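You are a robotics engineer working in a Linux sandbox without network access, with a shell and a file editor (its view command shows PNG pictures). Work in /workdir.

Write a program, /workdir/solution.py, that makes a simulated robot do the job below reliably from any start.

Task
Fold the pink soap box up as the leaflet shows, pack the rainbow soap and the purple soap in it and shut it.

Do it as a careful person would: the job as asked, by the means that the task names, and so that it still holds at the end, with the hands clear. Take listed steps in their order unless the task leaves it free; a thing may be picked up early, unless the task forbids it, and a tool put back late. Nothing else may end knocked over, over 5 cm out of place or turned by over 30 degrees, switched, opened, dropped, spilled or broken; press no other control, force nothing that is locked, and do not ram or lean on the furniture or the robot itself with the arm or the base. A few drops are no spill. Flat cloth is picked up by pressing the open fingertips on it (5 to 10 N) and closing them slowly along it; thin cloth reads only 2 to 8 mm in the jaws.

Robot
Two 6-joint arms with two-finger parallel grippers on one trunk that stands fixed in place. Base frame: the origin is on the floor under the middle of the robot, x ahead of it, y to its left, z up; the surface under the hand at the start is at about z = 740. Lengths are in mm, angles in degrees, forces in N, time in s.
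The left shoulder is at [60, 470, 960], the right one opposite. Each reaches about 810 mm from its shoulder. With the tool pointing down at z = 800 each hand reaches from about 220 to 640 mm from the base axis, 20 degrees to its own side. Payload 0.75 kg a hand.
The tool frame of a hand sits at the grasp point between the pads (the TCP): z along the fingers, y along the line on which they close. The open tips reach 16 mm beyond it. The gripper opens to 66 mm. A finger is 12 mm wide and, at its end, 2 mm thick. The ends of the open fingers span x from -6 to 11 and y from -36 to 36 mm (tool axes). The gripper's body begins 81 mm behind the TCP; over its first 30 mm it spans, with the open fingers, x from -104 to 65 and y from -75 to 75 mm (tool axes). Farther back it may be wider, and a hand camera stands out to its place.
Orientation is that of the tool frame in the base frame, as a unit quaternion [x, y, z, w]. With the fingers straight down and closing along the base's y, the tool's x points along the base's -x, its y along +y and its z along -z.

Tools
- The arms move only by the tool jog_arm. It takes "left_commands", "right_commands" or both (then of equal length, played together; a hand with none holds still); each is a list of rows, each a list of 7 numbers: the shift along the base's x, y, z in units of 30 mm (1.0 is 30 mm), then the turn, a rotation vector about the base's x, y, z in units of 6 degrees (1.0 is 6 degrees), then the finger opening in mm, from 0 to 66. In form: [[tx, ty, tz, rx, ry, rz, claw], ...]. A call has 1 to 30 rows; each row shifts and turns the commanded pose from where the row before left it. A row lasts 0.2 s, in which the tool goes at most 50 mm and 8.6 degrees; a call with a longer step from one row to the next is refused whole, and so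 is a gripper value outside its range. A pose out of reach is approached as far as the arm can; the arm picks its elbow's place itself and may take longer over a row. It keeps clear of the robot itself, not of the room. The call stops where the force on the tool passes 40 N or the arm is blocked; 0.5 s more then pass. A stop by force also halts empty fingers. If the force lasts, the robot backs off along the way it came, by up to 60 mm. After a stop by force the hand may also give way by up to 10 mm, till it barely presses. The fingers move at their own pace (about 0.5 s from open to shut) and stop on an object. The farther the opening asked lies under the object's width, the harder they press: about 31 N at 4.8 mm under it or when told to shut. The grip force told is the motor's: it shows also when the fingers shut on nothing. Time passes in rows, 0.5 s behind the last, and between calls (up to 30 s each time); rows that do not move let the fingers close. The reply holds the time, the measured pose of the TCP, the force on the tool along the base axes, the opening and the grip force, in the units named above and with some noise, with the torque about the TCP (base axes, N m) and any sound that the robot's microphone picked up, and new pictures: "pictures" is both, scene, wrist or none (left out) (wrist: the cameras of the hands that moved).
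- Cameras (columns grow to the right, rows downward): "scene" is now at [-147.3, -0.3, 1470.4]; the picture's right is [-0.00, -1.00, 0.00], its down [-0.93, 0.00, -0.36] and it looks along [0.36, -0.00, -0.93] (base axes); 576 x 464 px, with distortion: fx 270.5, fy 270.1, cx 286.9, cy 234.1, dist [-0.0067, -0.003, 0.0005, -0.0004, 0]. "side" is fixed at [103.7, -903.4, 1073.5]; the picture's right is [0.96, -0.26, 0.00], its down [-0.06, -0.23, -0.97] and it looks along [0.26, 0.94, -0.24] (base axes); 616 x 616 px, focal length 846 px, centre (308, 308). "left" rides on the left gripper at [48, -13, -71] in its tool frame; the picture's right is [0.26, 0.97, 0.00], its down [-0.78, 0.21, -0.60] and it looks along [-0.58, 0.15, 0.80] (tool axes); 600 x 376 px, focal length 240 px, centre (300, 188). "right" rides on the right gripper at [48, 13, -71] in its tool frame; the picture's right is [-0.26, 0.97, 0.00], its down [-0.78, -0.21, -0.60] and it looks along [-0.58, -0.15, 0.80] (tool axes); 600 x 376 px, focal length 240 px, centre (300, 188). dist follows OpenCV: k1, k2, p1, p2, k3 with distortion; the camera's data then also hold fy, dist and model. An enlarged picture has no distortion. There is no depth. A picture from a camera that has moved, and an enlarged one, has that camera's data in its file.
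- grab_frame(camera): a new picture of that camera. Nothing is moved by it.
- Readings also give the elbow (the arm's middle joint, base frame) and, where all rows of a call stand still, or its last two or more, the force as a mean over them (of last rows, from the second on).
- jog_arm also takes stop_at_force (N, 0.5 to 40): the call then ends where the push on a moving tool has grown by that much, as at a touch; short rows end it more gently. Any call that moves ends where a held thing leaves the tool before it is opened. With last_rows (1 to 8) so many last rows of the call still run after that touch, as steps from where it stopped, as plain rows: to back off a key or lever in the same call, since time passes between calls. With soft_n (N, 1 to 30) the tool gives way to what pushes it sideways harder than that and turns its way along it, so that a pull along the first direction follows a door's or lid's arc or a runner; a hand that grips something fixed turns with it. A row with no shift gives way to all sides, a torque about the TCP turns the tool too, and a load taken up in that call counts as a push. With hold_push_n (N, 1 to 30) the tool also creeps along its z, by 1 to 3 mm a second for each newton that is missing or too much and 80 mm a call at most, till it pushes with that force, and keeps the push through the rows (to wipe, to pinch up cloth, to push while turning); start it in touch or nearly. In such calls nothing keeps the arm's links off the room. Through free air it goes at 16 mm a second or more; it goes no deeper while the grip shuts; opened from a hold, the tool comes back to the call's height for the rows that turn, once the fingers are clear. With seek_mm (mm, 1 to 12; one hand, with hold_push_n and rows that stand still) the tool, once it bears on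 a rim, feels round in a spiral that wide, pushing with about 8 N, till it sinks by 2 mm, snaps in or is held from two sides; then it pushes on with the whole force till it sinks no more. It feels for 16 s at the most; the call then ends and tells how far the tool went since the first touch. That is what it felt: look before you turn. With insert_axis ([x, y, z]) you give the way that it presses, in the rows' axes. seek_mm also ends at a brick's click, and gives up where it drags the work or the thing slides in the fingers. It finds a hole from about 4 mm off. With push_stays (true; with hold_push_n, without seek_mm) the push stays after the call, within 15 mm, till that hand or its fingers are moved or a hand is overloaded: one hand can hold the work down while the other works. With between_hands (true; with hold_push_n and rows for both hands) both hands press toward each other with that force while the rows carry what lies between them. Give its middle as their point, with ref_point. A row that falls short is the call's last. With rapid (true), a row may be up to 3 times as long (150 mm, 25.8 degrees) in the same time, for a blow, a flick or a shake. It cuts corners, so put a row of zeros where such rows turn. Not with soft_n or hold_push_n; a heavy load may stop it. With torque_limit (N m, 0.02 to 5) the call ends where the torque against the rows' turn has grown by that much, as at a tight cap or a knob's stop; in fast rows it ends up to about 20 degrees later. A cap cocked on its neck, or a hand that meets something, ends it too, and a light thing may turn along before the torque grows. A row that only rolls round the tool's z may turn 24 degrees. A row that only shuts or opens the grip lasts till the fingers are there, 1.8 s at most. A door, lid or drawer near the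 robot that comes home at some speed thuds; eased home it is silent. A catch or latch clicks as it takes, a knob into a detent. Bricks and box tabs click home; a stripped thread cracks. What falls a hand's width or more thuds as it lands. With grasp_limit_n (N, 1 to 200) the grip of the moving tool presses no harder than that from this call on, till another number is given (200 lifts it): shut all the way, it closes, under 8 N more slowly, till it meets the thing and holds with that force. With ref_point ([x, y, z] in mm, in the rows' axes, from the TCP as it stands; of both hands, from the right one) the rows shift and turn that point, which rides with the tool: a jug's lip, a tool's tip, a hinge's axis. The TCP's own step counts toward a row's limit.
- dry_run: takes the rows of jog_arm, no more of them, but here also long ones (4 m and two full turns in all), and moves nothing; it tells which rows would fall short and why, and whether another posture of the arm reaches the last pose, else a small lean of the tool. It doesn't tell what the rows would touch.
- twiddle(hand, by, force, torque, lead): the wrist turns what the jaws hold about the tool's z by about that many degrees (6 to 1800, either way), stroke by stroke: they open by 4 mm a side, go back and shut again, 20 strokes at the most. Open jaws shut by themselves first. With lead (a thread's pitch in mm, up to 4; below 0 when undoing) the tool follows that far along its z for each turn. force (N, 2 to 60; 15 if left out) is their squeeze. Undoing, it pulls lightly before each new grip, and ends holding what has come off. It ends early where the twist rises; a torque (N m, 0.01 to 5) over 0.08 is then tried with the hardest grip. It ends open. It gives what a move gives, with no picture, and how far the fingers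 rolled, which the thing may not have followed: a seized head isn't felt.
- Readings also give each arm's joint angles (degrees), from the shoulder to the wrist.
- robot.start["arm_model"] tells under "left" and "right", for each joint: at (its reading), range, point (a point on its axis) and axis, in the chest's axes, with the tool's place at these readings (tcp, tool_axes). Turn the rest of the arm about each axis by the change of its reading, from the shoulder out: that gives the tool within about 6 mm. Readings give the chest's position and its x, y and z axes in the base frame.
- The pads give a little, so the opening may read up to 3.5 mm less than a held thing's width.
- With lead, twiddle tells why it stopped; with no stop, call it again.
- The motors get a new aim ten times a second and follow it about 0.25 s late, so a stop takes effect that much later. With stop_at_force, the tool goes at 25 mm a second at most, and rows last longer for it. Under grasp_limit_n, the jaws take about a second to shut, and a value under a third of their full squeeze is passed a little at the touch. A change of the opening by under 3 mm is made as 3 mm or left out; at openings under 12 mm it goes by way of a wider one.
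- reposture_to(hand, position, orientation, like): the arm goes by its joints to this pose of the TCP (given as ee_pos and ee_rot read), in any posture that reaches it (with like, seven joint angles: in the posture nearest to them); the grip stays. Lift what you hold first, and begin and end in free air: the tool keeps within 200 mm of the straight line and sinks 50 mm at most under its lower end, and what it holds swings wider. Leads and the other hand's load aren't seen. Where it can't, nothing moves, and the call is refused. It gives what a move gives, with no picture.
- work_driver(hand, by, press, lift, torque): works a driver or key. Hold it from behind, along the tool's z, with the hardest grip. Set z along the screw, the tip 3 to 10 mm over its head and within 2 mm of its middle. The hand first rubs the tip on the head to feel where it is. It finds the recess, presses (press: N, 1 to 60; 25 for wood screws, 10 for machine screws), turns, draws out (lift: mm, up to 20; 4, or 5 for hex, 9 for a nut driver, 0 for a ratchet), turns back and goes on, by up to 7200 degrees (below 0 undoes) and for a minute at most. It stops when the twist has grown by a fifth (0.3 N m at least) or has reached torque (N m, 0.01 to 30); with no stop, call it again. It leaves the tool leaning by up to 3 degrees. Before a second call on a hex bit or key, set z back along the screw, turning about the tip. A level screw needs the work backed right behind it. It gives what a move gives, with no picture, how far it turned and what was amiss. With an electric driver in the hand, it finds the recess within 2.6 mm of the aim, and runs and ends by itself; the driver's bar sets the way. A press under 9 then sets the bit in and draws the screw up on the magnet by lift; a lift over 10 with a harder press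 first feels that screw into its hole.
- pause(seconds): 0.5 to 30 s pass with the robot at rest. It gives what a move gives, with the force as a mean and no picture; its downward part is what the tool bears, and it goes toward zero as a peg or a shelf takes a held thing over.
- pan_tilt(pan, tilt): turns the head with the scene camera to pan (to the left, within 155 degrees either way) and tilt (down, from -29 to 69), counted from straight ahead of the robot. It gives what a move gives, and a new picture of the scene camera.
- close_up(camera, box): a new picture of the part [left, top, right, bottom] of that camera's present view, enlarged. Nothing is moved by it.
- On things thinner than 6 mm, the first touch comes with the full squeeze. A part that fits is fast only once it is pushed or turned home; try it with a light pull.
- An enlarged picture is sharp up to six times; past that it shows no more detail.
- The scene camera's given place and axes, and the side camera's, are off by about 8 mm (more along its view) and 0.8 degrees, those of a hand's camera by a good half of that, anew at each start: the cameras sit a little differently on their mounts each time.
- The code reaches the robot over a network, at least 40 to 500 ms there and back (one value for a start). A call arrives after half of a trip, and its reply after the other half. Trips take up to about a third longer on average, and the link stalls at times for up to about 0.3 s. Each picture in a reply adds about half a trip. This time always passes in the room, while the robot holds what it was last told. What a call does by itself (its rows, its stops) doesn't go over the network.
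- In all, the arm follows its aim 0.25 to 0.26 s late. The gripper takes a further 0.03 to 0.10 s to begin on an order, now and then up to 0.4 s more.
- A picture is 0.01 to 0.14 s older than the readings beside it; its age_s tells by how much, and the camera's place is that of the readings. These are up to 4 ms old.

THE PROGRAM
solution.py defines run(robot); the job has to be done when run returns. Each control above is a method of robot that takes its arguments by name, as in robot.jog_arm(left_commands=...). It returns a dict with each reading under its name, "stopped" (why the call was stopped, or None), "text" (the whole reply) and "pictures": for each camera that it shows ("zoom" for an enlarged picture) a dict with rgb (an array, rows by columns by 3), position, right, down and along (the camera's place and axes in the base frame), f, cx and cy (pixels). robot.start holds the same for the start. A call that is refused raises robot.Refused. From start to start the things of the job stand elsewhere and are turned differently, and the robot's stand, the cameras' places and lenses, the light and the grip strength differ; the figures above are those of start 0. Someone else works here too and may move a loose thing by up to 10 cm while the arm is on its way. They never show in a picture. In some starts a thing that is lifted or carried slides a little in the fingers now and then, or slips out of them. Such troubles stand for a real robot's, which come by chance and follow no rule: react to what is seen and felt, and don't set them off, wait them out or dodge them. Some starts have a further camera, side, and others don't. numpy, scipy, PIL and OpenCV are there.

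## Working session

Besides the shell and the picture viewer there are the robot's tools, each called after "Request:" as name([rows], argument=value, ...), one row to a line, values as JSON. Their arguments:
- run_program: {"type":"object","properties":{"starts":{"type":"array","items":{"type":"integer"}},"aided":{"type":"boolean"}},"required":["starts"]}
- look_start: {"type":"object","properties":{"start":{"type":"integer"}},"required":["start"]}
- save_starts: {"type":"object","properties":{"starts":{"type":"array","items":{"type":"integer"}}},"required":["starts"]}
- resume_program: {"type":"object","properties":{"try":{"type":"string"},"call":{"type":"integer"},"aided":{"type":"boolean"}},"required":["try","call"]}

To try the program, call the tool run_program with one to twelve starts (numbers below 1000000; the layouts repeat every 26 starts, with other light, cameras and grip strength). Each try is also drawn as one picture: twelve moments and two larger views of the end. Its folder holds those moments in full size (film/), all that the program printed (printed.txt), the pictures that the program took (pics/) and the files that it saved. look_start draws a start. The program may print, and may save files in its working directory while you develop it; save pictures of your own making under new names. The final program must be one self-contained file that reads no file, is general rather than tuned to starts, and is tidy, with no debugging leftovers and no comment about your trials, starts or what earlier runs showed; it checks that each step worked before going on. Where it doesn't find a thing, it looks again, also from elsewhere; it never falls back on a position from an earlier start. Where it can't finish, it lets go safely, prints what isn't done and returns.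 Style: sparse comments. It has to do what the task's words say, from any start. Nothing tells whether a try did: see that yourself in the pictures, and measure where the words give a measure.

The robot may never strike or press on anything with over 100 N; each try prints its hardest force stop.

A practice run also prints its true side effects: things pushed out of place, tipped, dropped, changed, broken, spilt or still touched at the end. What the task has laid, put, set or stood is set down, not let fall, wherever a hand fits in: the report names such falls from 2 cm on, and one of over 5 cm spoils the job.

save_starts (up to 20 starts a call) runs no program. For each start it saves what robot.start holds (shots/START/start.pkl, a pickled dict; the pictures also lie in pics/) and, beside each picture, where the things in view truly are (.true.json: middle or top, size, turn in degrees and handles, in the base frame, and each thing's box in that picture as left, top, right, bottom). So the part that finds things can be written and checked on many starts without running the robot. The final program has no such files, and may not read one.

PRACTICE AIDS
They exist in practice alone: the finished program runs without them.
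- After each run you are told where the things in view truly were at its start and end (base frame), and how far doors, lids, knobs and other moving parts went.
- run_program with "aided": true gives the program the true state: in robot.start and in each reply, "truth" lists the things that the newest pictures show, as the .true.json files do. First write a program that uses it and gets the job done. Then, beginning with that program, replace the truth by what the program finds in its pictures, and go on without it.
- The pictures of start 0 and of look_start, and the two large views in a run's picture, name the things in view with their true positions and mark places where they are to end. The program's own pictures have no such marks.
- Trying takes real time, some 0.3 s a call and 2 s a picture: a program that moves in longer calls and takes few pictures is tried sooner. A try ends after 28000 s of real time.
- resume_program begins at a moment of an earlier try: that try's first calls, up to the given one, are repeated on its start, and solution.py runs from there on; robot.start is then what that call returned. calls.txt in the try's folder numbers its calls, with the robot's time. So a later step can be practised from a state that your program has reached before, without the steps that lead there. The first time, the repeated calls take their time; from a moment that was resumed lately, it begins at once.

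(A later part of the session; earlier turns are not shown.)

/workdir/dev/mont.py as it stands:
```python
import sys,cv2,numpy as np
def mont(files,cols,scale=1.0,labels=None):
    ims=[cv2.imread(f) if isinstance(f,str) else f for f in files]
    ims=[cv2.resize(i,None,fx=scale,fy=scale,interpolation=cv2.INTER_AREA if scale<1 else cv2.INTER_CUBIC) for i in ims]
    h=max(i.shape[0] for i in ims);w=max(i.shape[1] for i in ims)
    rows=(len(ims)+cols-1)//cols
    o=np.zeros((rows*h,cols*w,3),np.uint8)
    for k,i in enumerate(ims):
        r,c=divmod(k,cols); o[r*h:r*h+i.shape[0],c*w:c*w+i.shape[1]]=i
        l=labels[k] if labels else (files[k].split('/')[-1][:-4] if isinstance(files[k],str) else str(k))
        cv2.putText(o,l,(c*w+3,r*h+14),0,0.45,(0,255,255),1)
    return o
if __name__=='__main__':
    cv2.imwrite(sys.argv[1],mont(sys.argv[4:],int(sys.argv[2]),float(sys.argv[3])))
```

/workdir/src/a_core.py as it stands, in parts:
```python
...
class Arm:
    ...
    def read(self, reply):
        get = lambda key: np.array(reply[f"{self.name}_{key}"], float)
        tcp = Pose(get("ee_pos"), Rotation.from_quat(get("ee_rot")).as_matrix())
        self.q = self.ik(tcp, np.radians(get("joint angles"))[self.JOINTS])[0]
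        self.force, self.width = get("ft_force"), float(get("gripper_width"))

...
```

View /workdir/dev/m.png

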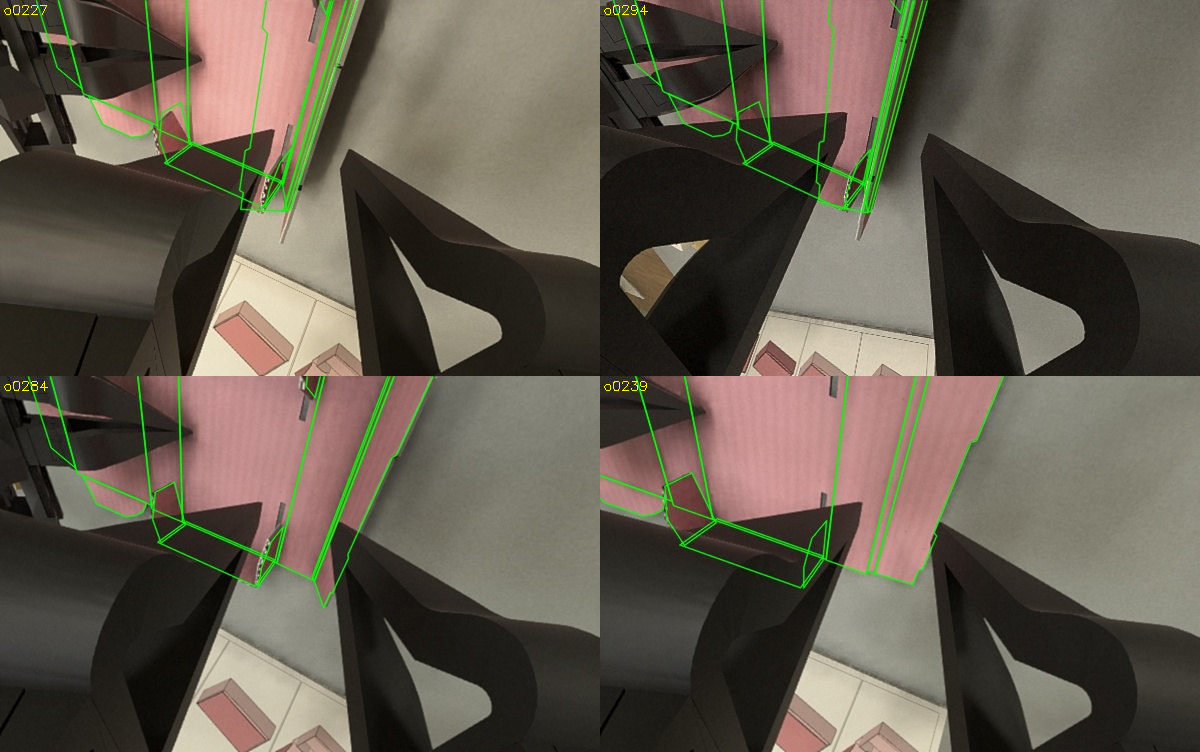

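```bash
cd /workdir && for sn in 25:90 7:156 7:199 7:237 12:168 20:141; do s=${sn%:*}; n=${sn#*:}; echo "=== $s $n"; grep -B12 -A1 "^#$n STOP" runs/081_start$s/log.txt | grep -v "find_box\|soap " | cut -c1-190| sed 's/(the readings are.*|//' | tail -11; done
```

```text
=== 25 90
#60 locate right [[90 1.00] [91 1.00]] [-3.4 -0.1 -0.5] {} |  err [ 0.  -2.9  0.1]
#62 locate left [[147 1.00] [149 1.00]] [ 0.4  1.7 -2. ] {} |  err [ 0.4 -1.2 -0.6]
#64 press left [  0.   0. -14.] [-0.1  0.6 18.2]
#65 press left [  0.    0.  -22.3] [-0.6  0.7 28.1]
#66 locate right [[85 1.00] [87 1.00]] [ 0.7 -0.4 -0.5] {} |  err [ 0.7 -2.3  0.1]
#70 press left [ -3.2  -4.1 -22.3] [ 1.   8.1 27.5]
#71 press left [ -4.9  -6.3 -22.3] [ 5.6  9.  27.2]
#71 pressed [-4.   2.2] | 
#85 pried [-13.3  27.1] 20.8 |  {LS:1.0} at [406.  81.  52.   0.]
#90 STOP stopped in row 14 (left hand): the force on the tool passed its limit at 40 N (the reading True
#91 TROUBLE stopped in row 14 (left hand): the force on the tool passed its limit at 40 N   {LS:2.4} at [4
=== 7 156
#138 locate left [[120 0.97] [122 0.97]] [ 0.5  1.2 -2.4] {} |  err [-1.   1.1  0. ]
#140 press left [  0.   0. -14.] [-2.5  1.7 16.7]
#141 press left [  0.    0.  -23.1] [-2.8  0.1 28.9]
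#142 locate right [[110 1.00] [118 1.00]] [0.2 0.3 0.9] {} |  err [-1.3  0.2  0.2]
#146 press left [ -0.9  -5.1 -23.1] [ 0.9  5.5 28.4]
#147 press left [ -1.4  -7.9 -23.1] [ 0.3  8.8 24.6]
#148 press left [ -1.4  -7.9 -26.2] [ 1.5  6.7 27.3]
#148 pressed [-20.8   6.8] | 
#151 pried [-27.2  24.3] 20.8 | 
#156 STOP stopped in row 16 (right hand): the force on the tool passed its limit at 40 N (the readin True
#157 TROUBLE stopped in row 16 (right hand): the force on the tool passed its limit at 40 N   at [369. 106
=== 7 199
#170 press left [  0.   0. -14.] [-4.4  3.  19.6]
#171 press left [  0.    0.  -20.9] [-3.3  1.3 24. ]
#172 press left [  0.    0.  -25.3] [-1.8  4.4 34.9]
#174 locate right [[121 1.00] [120 1.00]] [ 0.8 -0.5  0.8] {} |  err [-1.5  0.6  0.4]
#178 press left [ -0.8  -5.1 -22.5] [-3.3  7.2 26.9]
#179 press left [ -1.2  -7.9 -22.5] [-1.4 12.3 24.6]
#180 press left [ -1.2  -7.9 -24.8] [ 1.4 11.3 26.8]
#180 pressed [-3.   1.7] |  at [372. 108.  82.   0.]
#194 pried [-25.4  51.8] 20.8 | 
#199 STOP stopped in row 16 (right hand): the force on the tool passed its limit at 40 N (the readin True
#200 TROUBLE stopped in row 16 (right hand): the force on the tool passed its limit at 40 N   at [378. 111
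=== 7 237
#219 locate left [[119 0.98] [121 0.98]] [ 0.6  1.4 -1.8] {} |  err [-1.2  1.2 -0.4]
#221 press left [  0.   0. -14.] [-3.9  0.1 15.8]
#222 press left [  0.    0.  -23.5] [-0.9 -1.3 25.6]
#223 press left [  0.   0. -27.] [ 0.5 -1.4 31.7]
#224 locate right [[107 1.00] [107 1.00]] [ 0.5 -0.1  0.7] {} |  err [-1.3  0.6 -0.3]
#228 press left [ -0.9  -5.1 -27. ] [ 2.8  5.9 33.1]
#229 press left [ -1.4  -7.9 -27. ] [ 0.5  6.  31.5]
#229 pressed [-19.4   7.6] | 
#232 pried [-27.   25.3] 20.8 | 
#237 STOP stopped in row 14 (left hand): the force on the tool passed its limit at 46 N (the reading True
#238 TROUBLE stopped in row 14 (left hand): the force on the tool passed its limit at 46 N   {LS:1.4} at [
=== 12 168
#140 locate left [[73 1.00] [74 1.00]] [-2.2  0.7  1.4] {} |  err [ 2.4 -2.1 -1. ]
#142 press left [  0.   0. -14.] [-5.7  3.8 22.5]
#143 press left [  0.    0.  -18.8] [-6.2  4.4 31.9]
#144 locate right [[100 0.98] [101 0.98]] [ 1.6 -0.8  0.8] {} |  err [ 6.1 -2.6 -0.5]
#148 press left [ -0.9  -5.1 -18.8] [-6.7 12.7 32. ]
#149 press left [ -0.9  -5.1 -16.2] [-5.4 12.6 26.8]
#150 press left [ -1.3  -7.9 -16.2] [-4.3 15.6 27.5]
#150 pressed [-4.2  0.5] | 
#163 pried [-22.3  47. ] 20.8 |  at [356. 101. -99.   0.]
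#168 STOP stopped in row 17 (right hand): the force on the tool passed its limit at 40 N (the readin True
#169 TROUBLE stopped in row 17 (right hand): the force on the tool passed its limit at 40 N   {RS:4.7} at 
=== 20 141
#111 locate right [[107 1.00] [109 1.00]] [ 0.6  1.2 -0.7] {} |  {LBE:85.5} err [6.2 0.7 0.4]
#113 locate left [[110 1.00] [107 1.00]] [-3.5 -0.2 -0.9] {} |  {LS:79.7} err [2.7 0.5 0.4]
#115 press left [  0.   0. -14.] [-3.1  2.5 18.5]
#116 press left [  0.    0.  -21.8] [-5.   3.9 29. ]
#117 locate right [[105 1.00] [105 1.00]] [ 0.2 -0.1 -0.9] {} |  err [6.4 1.6 0.7]
#121 press left [ -2.8  -4.4 -21.8] [ 2.   9.9 28.6]
#122 press left [ -4.3  -6.8 -21.8] [ 4.9 11.3 26.7]
#122 pressed [-2.5 -0.8] |  at [ 396.   94. -123.    0.]
#136 pried [-12.9  28.1] 20.8 | 
#141 STOP stopped in row 14 (left hand): the force on the tool passed its limit at 40 N (the reading True
#142 TROUBLE stopped in row 14 (left hand): the force on the tool passed its limit at 40 N   {RS:5.2} at [
```

```bash
cd /workdir && sed -n '/ready/,$p' runs/081_start22/log.txt | grep -v "find_box\|soap " | head -34 | cut -c1-200; echo ======; sed -n '/== lid_flap/,$p' runs/081_start7/log.txt | grep -v "find_box" | cut -c1-200 | head -70
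```

```text
#44 == ready t 102 real 140
#44 plan right side here inf there [360. 160.  30.] 0.33 0.61 best 0.31
#44 slide [[[0 0]] 20] [[386 123 -18.8] [400 120 -20.0]] 3
#46 locate left [[151 1.00] [151 1.00]] [-0.   0.8 -1. ] {} |  err [ 4.3 -3.5 -1. ]
#49 dragged [[-4.1 -0.  -0.1]]
#53 survey err [ 5.  -3.4 -0.4] at [395. 121. -18.   0.]
#53 plan right side here inf there [360. 160.  30.] 0.33 0.49 best 0.31
#53 slide [[[-92 140] [-104 -62]] 20] [[400 118 -18.4] [400 140 -10.0]] 3
#56 locate left [[91 1.00] [91 1.00]] [-0.9  1.2 -1.2] {} |  err [ 4.2 -2.3 -0.8]
#59 dragged [[-0.3  1.9  0.1] [-4.8 -1.4  1.7]]
#64 survey err [ 5.2 -4.   0.1] at [395. 133. -14.   0.]
#64 plan right side here inf there [360. 160.  30.] 0.33 0.34 best 0.31
#64 slide [[[0 0]] 20] [[400 129 -13.9] [400 140 -10.0]] 2
#66 locate left [[123 1.00] [124 1.00]] [-0.2  0.5 -1. ] {} |  err [ 5.  -3.6 -0.2]
#69 dragged [[-1.9 -0.7 -0.1]]
#73 survey err [ 5.4 -3.2 -0.7] at [396. 141. -13.   0.]
#73 plan right side here inf there [360. 160.  30.] 0.33 0.34 best 0.31
#73 slide [[[0 0]] 20] [[401 138 -13.7] [400 140 -10.0]] 2
#75 locate left [[138 1.00] [139 1.00]] [-0.3 -0.1 -0.9] {} |  err [ 5.1 -3.3 -1.1]
#78 dragged [[-2.   0.3 -0.2]]
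#82 survey err [ 5.3 -3.6 -0.6] at [397. 143. -13.   0.]
#82 plan right side here inf there [360. 160.  30.] 0.33 0.33 best 0.31
#82 slide [[[0 0]] 20] [[402 139 -13.6] [400 140 -10.0]] 2
#84 locate left [[137 1.00] [137 1.00]] [-0.5  0.1 -0.7] {} |  err [ 4.8 -3.5 -0.9]
#87 dragged [[-2.2  2.9 -0.3]]
#91 survey err [ 4.9 -3.7 -0.5]
#91 plan right side here inf there [360. 160.  30.] 0.33 0.34 best 0.31
#91 slide [[[0 0]] 20] [[402 139 -13.5] [400 140 -10.0]] 2
#93 locate left [[130 1.00] [130 1.00]] [-0.4  0.2 -0.9] {} |  err [ 4.5 -3.6 -0.9]
#96 dragged [[-3.   1.2 -0.4]]
#100 survey err [ 4.9 -3.7 -0.6]
#100 plan right side here inf there [360. 160.  30.] 0.33 0.34 best 0.31
#100 slide [[[0 0]] 20] [[402 139 -13.6] [400 140 -10.0]] 2
#102 locate left [[130 1.00] [130 1.00]] [-0.2  0.2 -0.8] {} |  err [ 4.7 -3.5 -0.9]
======
#606 == lid_flap t 1461 real 2014
#606 plan soaps and lid here inf there [360.  40.   0.] 0.20 0.17 best 0.19
#606 slide [left right side 1 25] [[322 77.0 -40.5] [360 40.0 0.0]] 6
#609 locate left [[158 1.00] [152 1.00]] [ 0.1  3.8 -0.9] {} |  err [0.5 2.8 0.1]
#610 carry 1.9
#613 locate left [[127 1.00] [129 1.00]] [ 2.9  0.7 -1.7] {} |  {BW:3.8} err [-2.1  3.7  0.4] at [365.  37.   0.   0.]
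#613 plan soaps and lid here 0.19 there [360.  40.   0.] 0.20 0.13 best 0.19
#613 do soaps and lid [362.9  40.7   0.4] 0.19 right [[[27 0 90] None] [90 None] [0 None]]
#616 locate right [[82 0.99] [79 0.99]] [-3.  -4.1 -0.2] {} |  err [-5.1 -0.5  0.5]
#619 soap purple soap 7 [ 428.5 -107.5  767. ] -1.0 | err [-2.5  1.5 -3. ] 0.0
#621 soap grip 49.1
#625 locate right [[22 0.14] [23 0.14]] [0. 0. 0.] {} |  err [ -1.1 -26.5   0.5] at [361.  63.   0.   0.]
#627 locate right [[11 0.78] [19 0.67]] [0. 0. 0.] {} |  err [ -1.1 -26.5   0.5]
#633 TROUBLE the box isn't where it was expected |  at [362.  55.   1.   0.]
#640 states [[12409 0.74 12.0] [12410 1.7 11.1] [10172 5.5 43.9] [6271 50.9 44.9] [6003 85.2 94.0] [5734 95.8 95.0]]
#640 soap rainbow soap 16 [ 428.9 -206.3  767. ] 6.0
#640 soap purple soap 10 [ 422.1 -106.3  767. ] -2.0
#640 survey err [-1.3 -1.4 -0.4]
#640 plan soaps and lid here 0.22 there [360.  40.   0.] 0.20 0.13 best 0.19
#640 do soaps and lid [360.7  53.6   0.6] 0.22 right [[[27 180 90] None] [90 None] [0 None]]
#642 locate right [[81 1.00] [85 0.98]] [-3.6  0.1  0.2] {} |  err [-4.9 -1.3  0.4]
#645 soap purple soap 7 [ 424.3 -104.3  767. ] -1.0 | err [-2.7  0.7 -3. ] 0.0
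#647 soap grip 49.1
#651 locate right [[16 0.18] [26 0.18]] [0. 0. 0.] {} |  {LID:8.7} err [  0.1 -31.3  -0.6] at [357.  85.   2.   0.]
#653 locate right [[17 0.70] [19 0.73]] [0. 0. 0.] {} |  err [  0.1 -31.3  -0.6]
#659 TROUBLE the box isn't where it was expected | 
#666 states [[12557 1.9 10.4] [12577 4.1 8.3] [11810 8.8 17.9] [6352 51.0 46.5] [6105 83.5 95.4] [6098 83.5 95.4]]
#666 soap rainbow soap 15 [ 428.8 -205.5  767. ] 6.0
#666 soap purple soap 10 [ 417.1 -103.8  767. ] -1.0
#666 survey err [-1.3 -1.7 -0.3]
#666 plan soaps and lid here 0.47 there [360.  40.   0.] 0.20 0.14 best 0.19
#666 slide [left right side 1 25] [[356 83.3 1.7] [360 40.0 0.0]] 4
#668 locate left [[144 1.00] [139 1.00]] [-0.8  5.8 -1. ] {} |  err [-2.1  4.1  0.2]
#669 carry 1.9
#672 locate left [[156 1.00] [148 1.00]] [-2.1  1.5 -1.7] {} |  err [-2.1  3.5  0.1] at [360.  38.   0.   0.]
#672 plan soaps and lid here 0.20 there [360.  40.   0.] 0.20 0.12 best 0.19
#672 do soaps and lid [357.9  41.5   0.1] 0.20 right [[[27 0 90] None] [90 None] [0 None]]
#675 locate right [[78 0.99] [84 0.98]] [-3.2 -4.2  0.2] {} |  err [-5.3 -0.7  0. ]
#678 soap purple soap 7 [ 419.3 -101.7  767. ] 0.00 | err [-3.7  1.3 -3. ] 0.0
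#680 soap grip 49.1
#684 locate right [[17 0.11] [26 0.17]] [0. 0. 0.] {} |  err [ -2.3 -31.7  -2. ] at [357.  69.   2.   0.]
#686 locate right [[15 0.62] [10 0.52]] [0. 0. 0.] {} |  err [ -2.3 -31.7  -2. ]
#692 TROUBLE the box isn't where it was expected | 
#699 states [[12555 1.5 10.2] [12512 0.28 11.5] [9857 61.4 0] [6337 51.1 44.6] [6014 87.0 93.5] [6044 83.9 96.1]]
#699 soap rainbow soap 15 [ 429.6 -205.4  767. ] 5.0
#699 soap purple soap 11 [412.9 -99.6 767. ] -1.0
#699 survey err [-1.2 -2.2 -0.9]
#699 plan soaps and lid here 0.28 there [360.  40.   0.] 0.20 0.13 best 0.19
#699 do soaps and lid [355.8  66.8   1.1] 0.28 right [[[27 180 90] None] [90 None] [0 None]]
#701 locate right [[78 0.97] [78 1.00]] [-3.3  0.8  0.1] {} |  err [-4.5 -1.4 -0.2]
#704 soap purple soap 7 [415.1 -97.6 767. ] 0.00 | err [-2.9  1.4 -3. ] 0.0
#706 soap grip 49.1
#710 locate right [[14 0.15] [13 0.15]] [0. 0. 0.] {} |  err [ -1.5 -23.4  -0.2] at [354.  91.   2.   0.]
#712 locate right [[15 0.66] [15 0.64]] [0. 0. 0.] {} |  err [ -1.5 -23.4  -0.2]
#718 TROUBLE the box isn't where it was expected | 
#724 final
#724 Traceback (most recent call last):
  File "solution.py", line 1989, in run
    experiment(job)
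    ~~~~~~~~~~^^^^^
  File "solution.py", line 2000, in experiment
    job.work()
    ~~~~~~~~^^
  File "solution.py", line 1878, in work
    self.done.append(self.persist(lambda: self.advance(stages)).name)
                     ~~~~~~~~~~~~^^^^^^^^^^^^^^^^^^^^^^^^^^^^^^
  File "solution.py", line 1848, in persist
    raise Failed(str(trouble)) from None
<run_path>.Failed: the box isn't where it was expected
```

```bash
cd /workdir && sed -n '615,634p' runs/081_start7/calls.txt | cut -c1-220; ls runs/081_start7/film; ls runs/081_start7/pics | tail -32 | tr '\n' ' '; python3 dev/mont.py dev/m.png 2 1 runs/081_start7/o0616.jpg runs/081_start7/o0625.jpg runs/081_start7/o0627.jpg runs/081_start7/o0651.jpg
```

```text
615 1496.2 s jog_arm
616 1496.7 s grab_frame
617 1504.8 s jog_arm
618 1509.8 s jog_arm
619 1510.2 s grab_frame
620 1512.6 s jog_arm
621 1516.0 s jog_arm
622 1518.0 s jog_arm
623 1525.0 s jog_arm
624 1530.0 s jog_arm
625 1530.5 s grab_frame
626 1532.9 s jog_arm
627 1533.4 s grab_frame
628 1535.6 s jog_arm
629 1542.8 s jog_arm
630 1548.8 s jog_arm
631 1551.2 s jog_arm
632 1552.8 s jog_arm
633 1556.0 s jog_arm
634 1556.4 s grab_frame
00_0s.png
01_47s.png
02_102s.png
03_193s.png
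04_317s.png
05_468s.png
06_736s.png
07_919s.png
08_1128s.png
09_1392s.png
10_1657s.png
11_1866s.png
722_zoom.json 722_zoom.png 724_left.json 724_left.png 728_left.json 728_left.png 731_right.json 731_right.png 734_right.json 734_right.png 740_right.json 740_right.png 742_right.json 742_right.png 750_left.json 750_left.png 755_scene.json 755_scene.png 756_zoom.json 756_zoom.png 758_right.json 758_right.png 761_right.json 761_right.png 767_right.json 767_right.png 769_right.json 769_right.png 776_left.json 776_left.png 781_left.json 781_left.png 
```

View /workdir/dev/m.png

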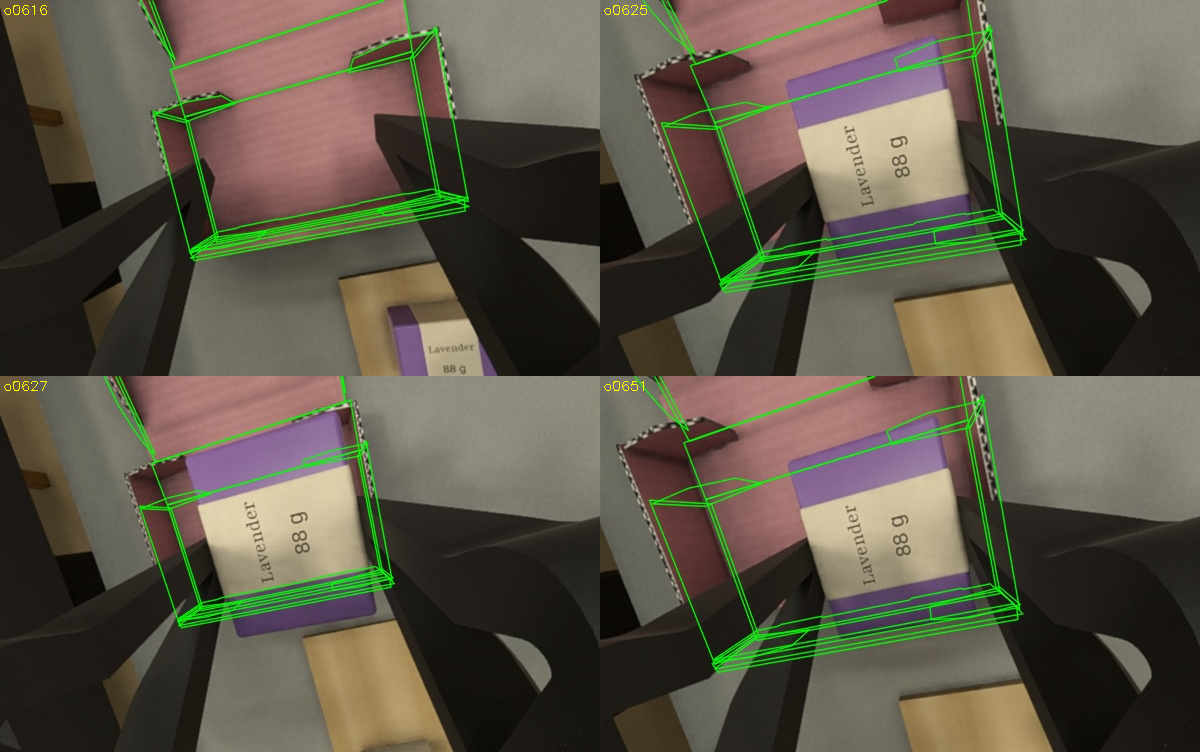

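```bash
cd /workdir && python3 - <<'E'
import glob,re
for f in sorted(glob.glob('runs/0[78]*/log.txt')):
    L=open(f).read().split('\n');stage=''
    for i,l in enumerate(L):
        if ' do ' in l: stage=re.sub(r'\[\[.*','',l.split(' do ')[1]).strip()+' '+re.search(r'\[\[(-?\d+)',l)[1] if re.search(r'\[\[(-?\d+)',l) else ''
        if ' pressed ' in l and 'side' in stage and i+1<len(L) and 'pried' in L[i+1]:
            n=int(L[i+1].split()[0][1:])-int(l.split()[0][1:])
            e=[x for x in L[:i] if 'err' in x and 'locate' in x]
            s=re.search(r'[LR]S:([\d.]+)',L[i+1])
            print(f[5:16].ljust(11),re.sub(r'\s+',' ',stage)[:52].ljust(50),re.search(r'\[.*?\]',l)[0],n,re.search(r'\[.*?\]',L[i+1])[0],s[1] if s else 'FAIL')
E
diff <(sed -n '/def pry/,/def overfold/p' dev/src_v4/f_job.py) <(sed -n '/def pry/,/def overfold/p' src/f_job.py)
```

```text
073_start0/ right side [295.9 -9.2 -55.3] 0.30 right 90        [-1.4  1.3] 8 [-7.3 19.8] 35.8
073_start0/ left side [373.9 20.1 89.4] 0.47 right 90          [-2.8  1.8] 9 [-17.9  31.8] 30.5
073_start10 left side [ 325.3 169.3 -147.3] 0.37 left -90      [-6.7  0.2] 8 [-12.1  19.8] 36.1
073_start10 right side [ 380. 40.7 -100.3] 0.44 right -90      [-4.7  0.6] 8 [-22.4  31.4] 32.0
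073_start13 left side [ 300.2 200.2 -149.4] 0.63 left -90      [-3.5 -0.4] 7 [-9.8 20.5] 37.9
073_start16 right side [352.7 175.8 24.9] 0.63 left -90        [-5.3  2.4] 7 [-11.3  21.2] 37.2
073_start25 left side [406.1 77.5 51.2] 0.47 right 90          [-4.1  2.5] 14 [-10.4  23.6] 3.4
073_start25 right side [439.8 38.4 89.6] 0.38 left -90         [-2.8  0.1] 7 [-9.8 20.8] 62.1
073_start3/ left side [ 355.2 179.2 -157.5] 0.72 left -90      [-2.8  0.7] 7 [-8.3 20.5] 36.6
073_start3/ right side [376.3 143.1 39.8] 0.55 left -90        [-2.2  0.8] 7 [-8.7 21.5] 39.4
073_start6/ right side [319. 187.6 22.9] 0.67 left -90         [-4.1  2.3] 7 [-10.4  21. ] 39.5
073_start6/ left side [ 341.3 199.7 -110.2] 1.7 left -90       [-2.7  1. ] 7 [-9.2 21.3] 38.7
077_start0/ right side [295.9 -2.5 -55.9] 0.32 right 90        [-1.2  1.8] 7 [-7.6 21.1] 38.1
077_start0/ left side [378.3 23.9 89.5] 0.47 right 90          [-2.6  1.9] 8 [-8.1 21. ] 60.3
077_start10 left side [ 325.5 169.1 -147.3] 0.32 left -90      [-5.   0.1] 8 [-10.9  20.8] 37.5
077_start10 right side [ 379.4 38.1 -100.7] 0.46 right -90     [-4.7  0.7] 7 [-19.4  29.6] 61.0
077_start13 left side [ 298.1 197.5 -148. ] 0.42 left -90      [-3.7  1.3] 7 [-9.7 20.2] 37.7
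077_start13 right side [375.7 80.6 89.8] 0.83 left -90         [-3.5  0.9] 8 [-12.3  23.7] 51.3
077_start16 right side [354.6 173.1 23.6] 0.61 left -90        [-4.3  3.2] 6 [-10.3  21.4] 38.2
077_start16 left side [ 341. 140.8 -110.1] 1.1 left -90        [-3.2  0.5] 8 [-8.6 19.5] 36.3
077_start18 left side [ 302.5 196. -148.6] 0.51 left -90       [-3.5 -0.3] 8 [-11.1  21.6] 42.3
077_start18 right side [400.2 119.1 60.1] 0.74 left -90        [-2.   0.8] 8 [-10.3  21.6] 43.2
077_start25 left side [408.6 76.5 51.2] 0.48 right 90          [-4.3  2.2] 13 [-10.3  19.3] 1.1
077_start25 left side [408.6 76.5 51.2] 0.48 right 90          [-5.6  2.1] 16 [-6.  14.9] 31.2
077_start25 right side [438.6 39. 89.9] 0.35 left -90          [-3. -0.] 7 [-10.8  21.5] 60.5
077_start3/ left side [ 355.8 178.3 -158.2] 0.53 left -90      [-3.3  0.8] 7 [-8.3 20.5] 36.1
077_start3/ right side [376. 143.5 39.8] 0.59 left -90         [-3.   0.7] 6 [-8.1 19.5] 35.2
077_start6/ right side [317. 203. 23.2] 0.64 left -90          [-3.5  3.3] 6 [-9.9 21.5] 39.0
077_start6/ left side [ 321.8 198.2 -110.2] 2.1 left -90       [-1.9  0.8] 7 [-8.5 21.6] 38.1
081_start0/ right side [294.9 -9.9 -54.9] 0.29 right 90        [-1.8  2. ] 6 [-7.3 19.5] 35.8
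081_start0/ left side [378.8 18.9 89.3] 0.46 right 90          [-3.2  2. ] 9 [-11.9  25.2] 59.4
081_start1/ left side [ 309.5 182.2 -153. ] 0.35 left -90      [-4.9 -0.1] 7 [-12.1  20.9] 41.4
081_start1/ right side [358.4 59.3 80. ] 0.70 left -90         [-3.5 -1. ] 7 [-9.8 19.5] 40.3
081_start10 left side [ 325. 169.4 -147.3] 0.32 left -90       [-5.   0.1] 8 [-11.6  20.8] 37.1
081_start10 right side [ 381.9 37.4 -100.2] 0.45 right -90     [-5.6  0.9] 7 [-11.5  20.9] 64.5
081_start12 left side [ 366.2 169. -155.2] 0.35 left -90       [-4.9  2.7] 8 [-10.3  20. ] 32.2
081_start12 right side [ 360. 103.4 -100.7] 0.59 right -90     [-4.2  0.5] 13 [-22.3  47. ] FAIL
081_start12 right side [ 359.4 102.9 -100.9] 0.59 right -90    [-4.2  0.5] 6 [-16.5  24.8] 66.3
081_start13 left side [ 299.4 200.3 -149.2] 0.46 left -90      [-4.8  0.1] 7 [-10.1  19.2] 35.5
081_start13 right side [377. 101.1 59.9] 0.89 left -90         [-3.   1.4] 7 [-8.4 19.2] 39.9
081_start16 right side [351.1 177.5 24.5] 0.55 left -90        [-4.4  2.1] 6 [-9.5 20.1] 33.1
081_start16 left side [ 358.1 160. -120.2] 1.1 left -90        [-3.4  1.6] 8 [-10.5  23.3] 40.1
081_start18 left side [ 300.4 194.6 -148. ] 0.51 left -90      [-5.5 -1.2] 9 [-13.4  21.7] 42.9
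081_start18 right side [398.2 117.5 59.4] 0.78 left -90        [-1.7  0.5] 8 [-9. 20.] 40.6
081_start20 left side [ 396.3 94. -124.4] 0.30 left -90        [-2.6  1.9] 6 [-27.   20.6] 8.4
081_start20 right side [ 399.5 92.4 -122.2] 0.63 right 90      [-2.5 -0.8] 14 [-12.9  28.1] FAIL
081_start20 right side [ 359.9 78.2 -109.6] 0.51 right -90     [-6.6 -0.7] 4 [-19.5  21.3] 63.1
081_start25 left side [407.4 77.2 51.8] 0.48 right 90          [-4.   2.2] 14 [-13.3  27.1] 1.0
081_start25 right side [350.9 40.2 48.1] 0.40 left -90         [-2.7  0.2] 8 [-9.3 20.2] 40.0
081_start25 left side [442. -18.9 89.9] 0.38 right 90          [-4.7  1.1] 7 [-22.9  23.4] 70.1
081_start3/ left side [ 358.5 173.8 -158.5] 0.67 left -90      [-3.3  0.8] 7 [-8.8 20.5] 36.2
081_start3/ right side [378.3 141.3 39.8] 0.58 left -90        [-3.3  0.7] 7 [-9.2 20.3] 39.7
081_start7/ right side [354. 151.8 23.1] 0.33 left -90         [-5.3 -0.9] 7 [-10.9  19.2] 37.3
081_start7/ left side [361.5 100.6 80.3] 0.68 right -90        [-20.8   6.8] 3 [-27.2  24.3] FAIL
081_start7/ left side [368.8 104.1 80.9] 0.74 right -90        [-3.   1.7] 14 [-25.4  51.8] FAIL
081_start7/ left side [360.8 100.1 80. ] 0.67 right -90        [-19.4   7.6] 3 [-27.   25.3] FAIL
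081_start7/ left side [368.2 106.5 80.8] 0.76 right -90        [-1.9  1.8] 16 [-20.3  39. ] 15.0
7,9c7,11
<         rows = arm.rows([crease.pose(length, low)], 1.5, load=crease.vector(-4, -4))
<         rows += arm.stay(4, load=crease.vector(-push, -3))
<         rig.send({arm: rows, holder: holder.stay(len(rows), load=holding_down + crease.vector(0.5 * push, 0))})
---
>         rig.move(arm, crease.pose(length, low), speed=1.5, load=crease.vector(-4, -4))
>         for share in (0.65, 1):
>             rig.send({arm: arm.stay(2, load=crease.vector(-share * push, -3)),
>                       holder: holder.stay(2, load=crease.vector(0.5 * share * push, holder.load[2]))})
>             rig.bear_down(holder, 31)
```

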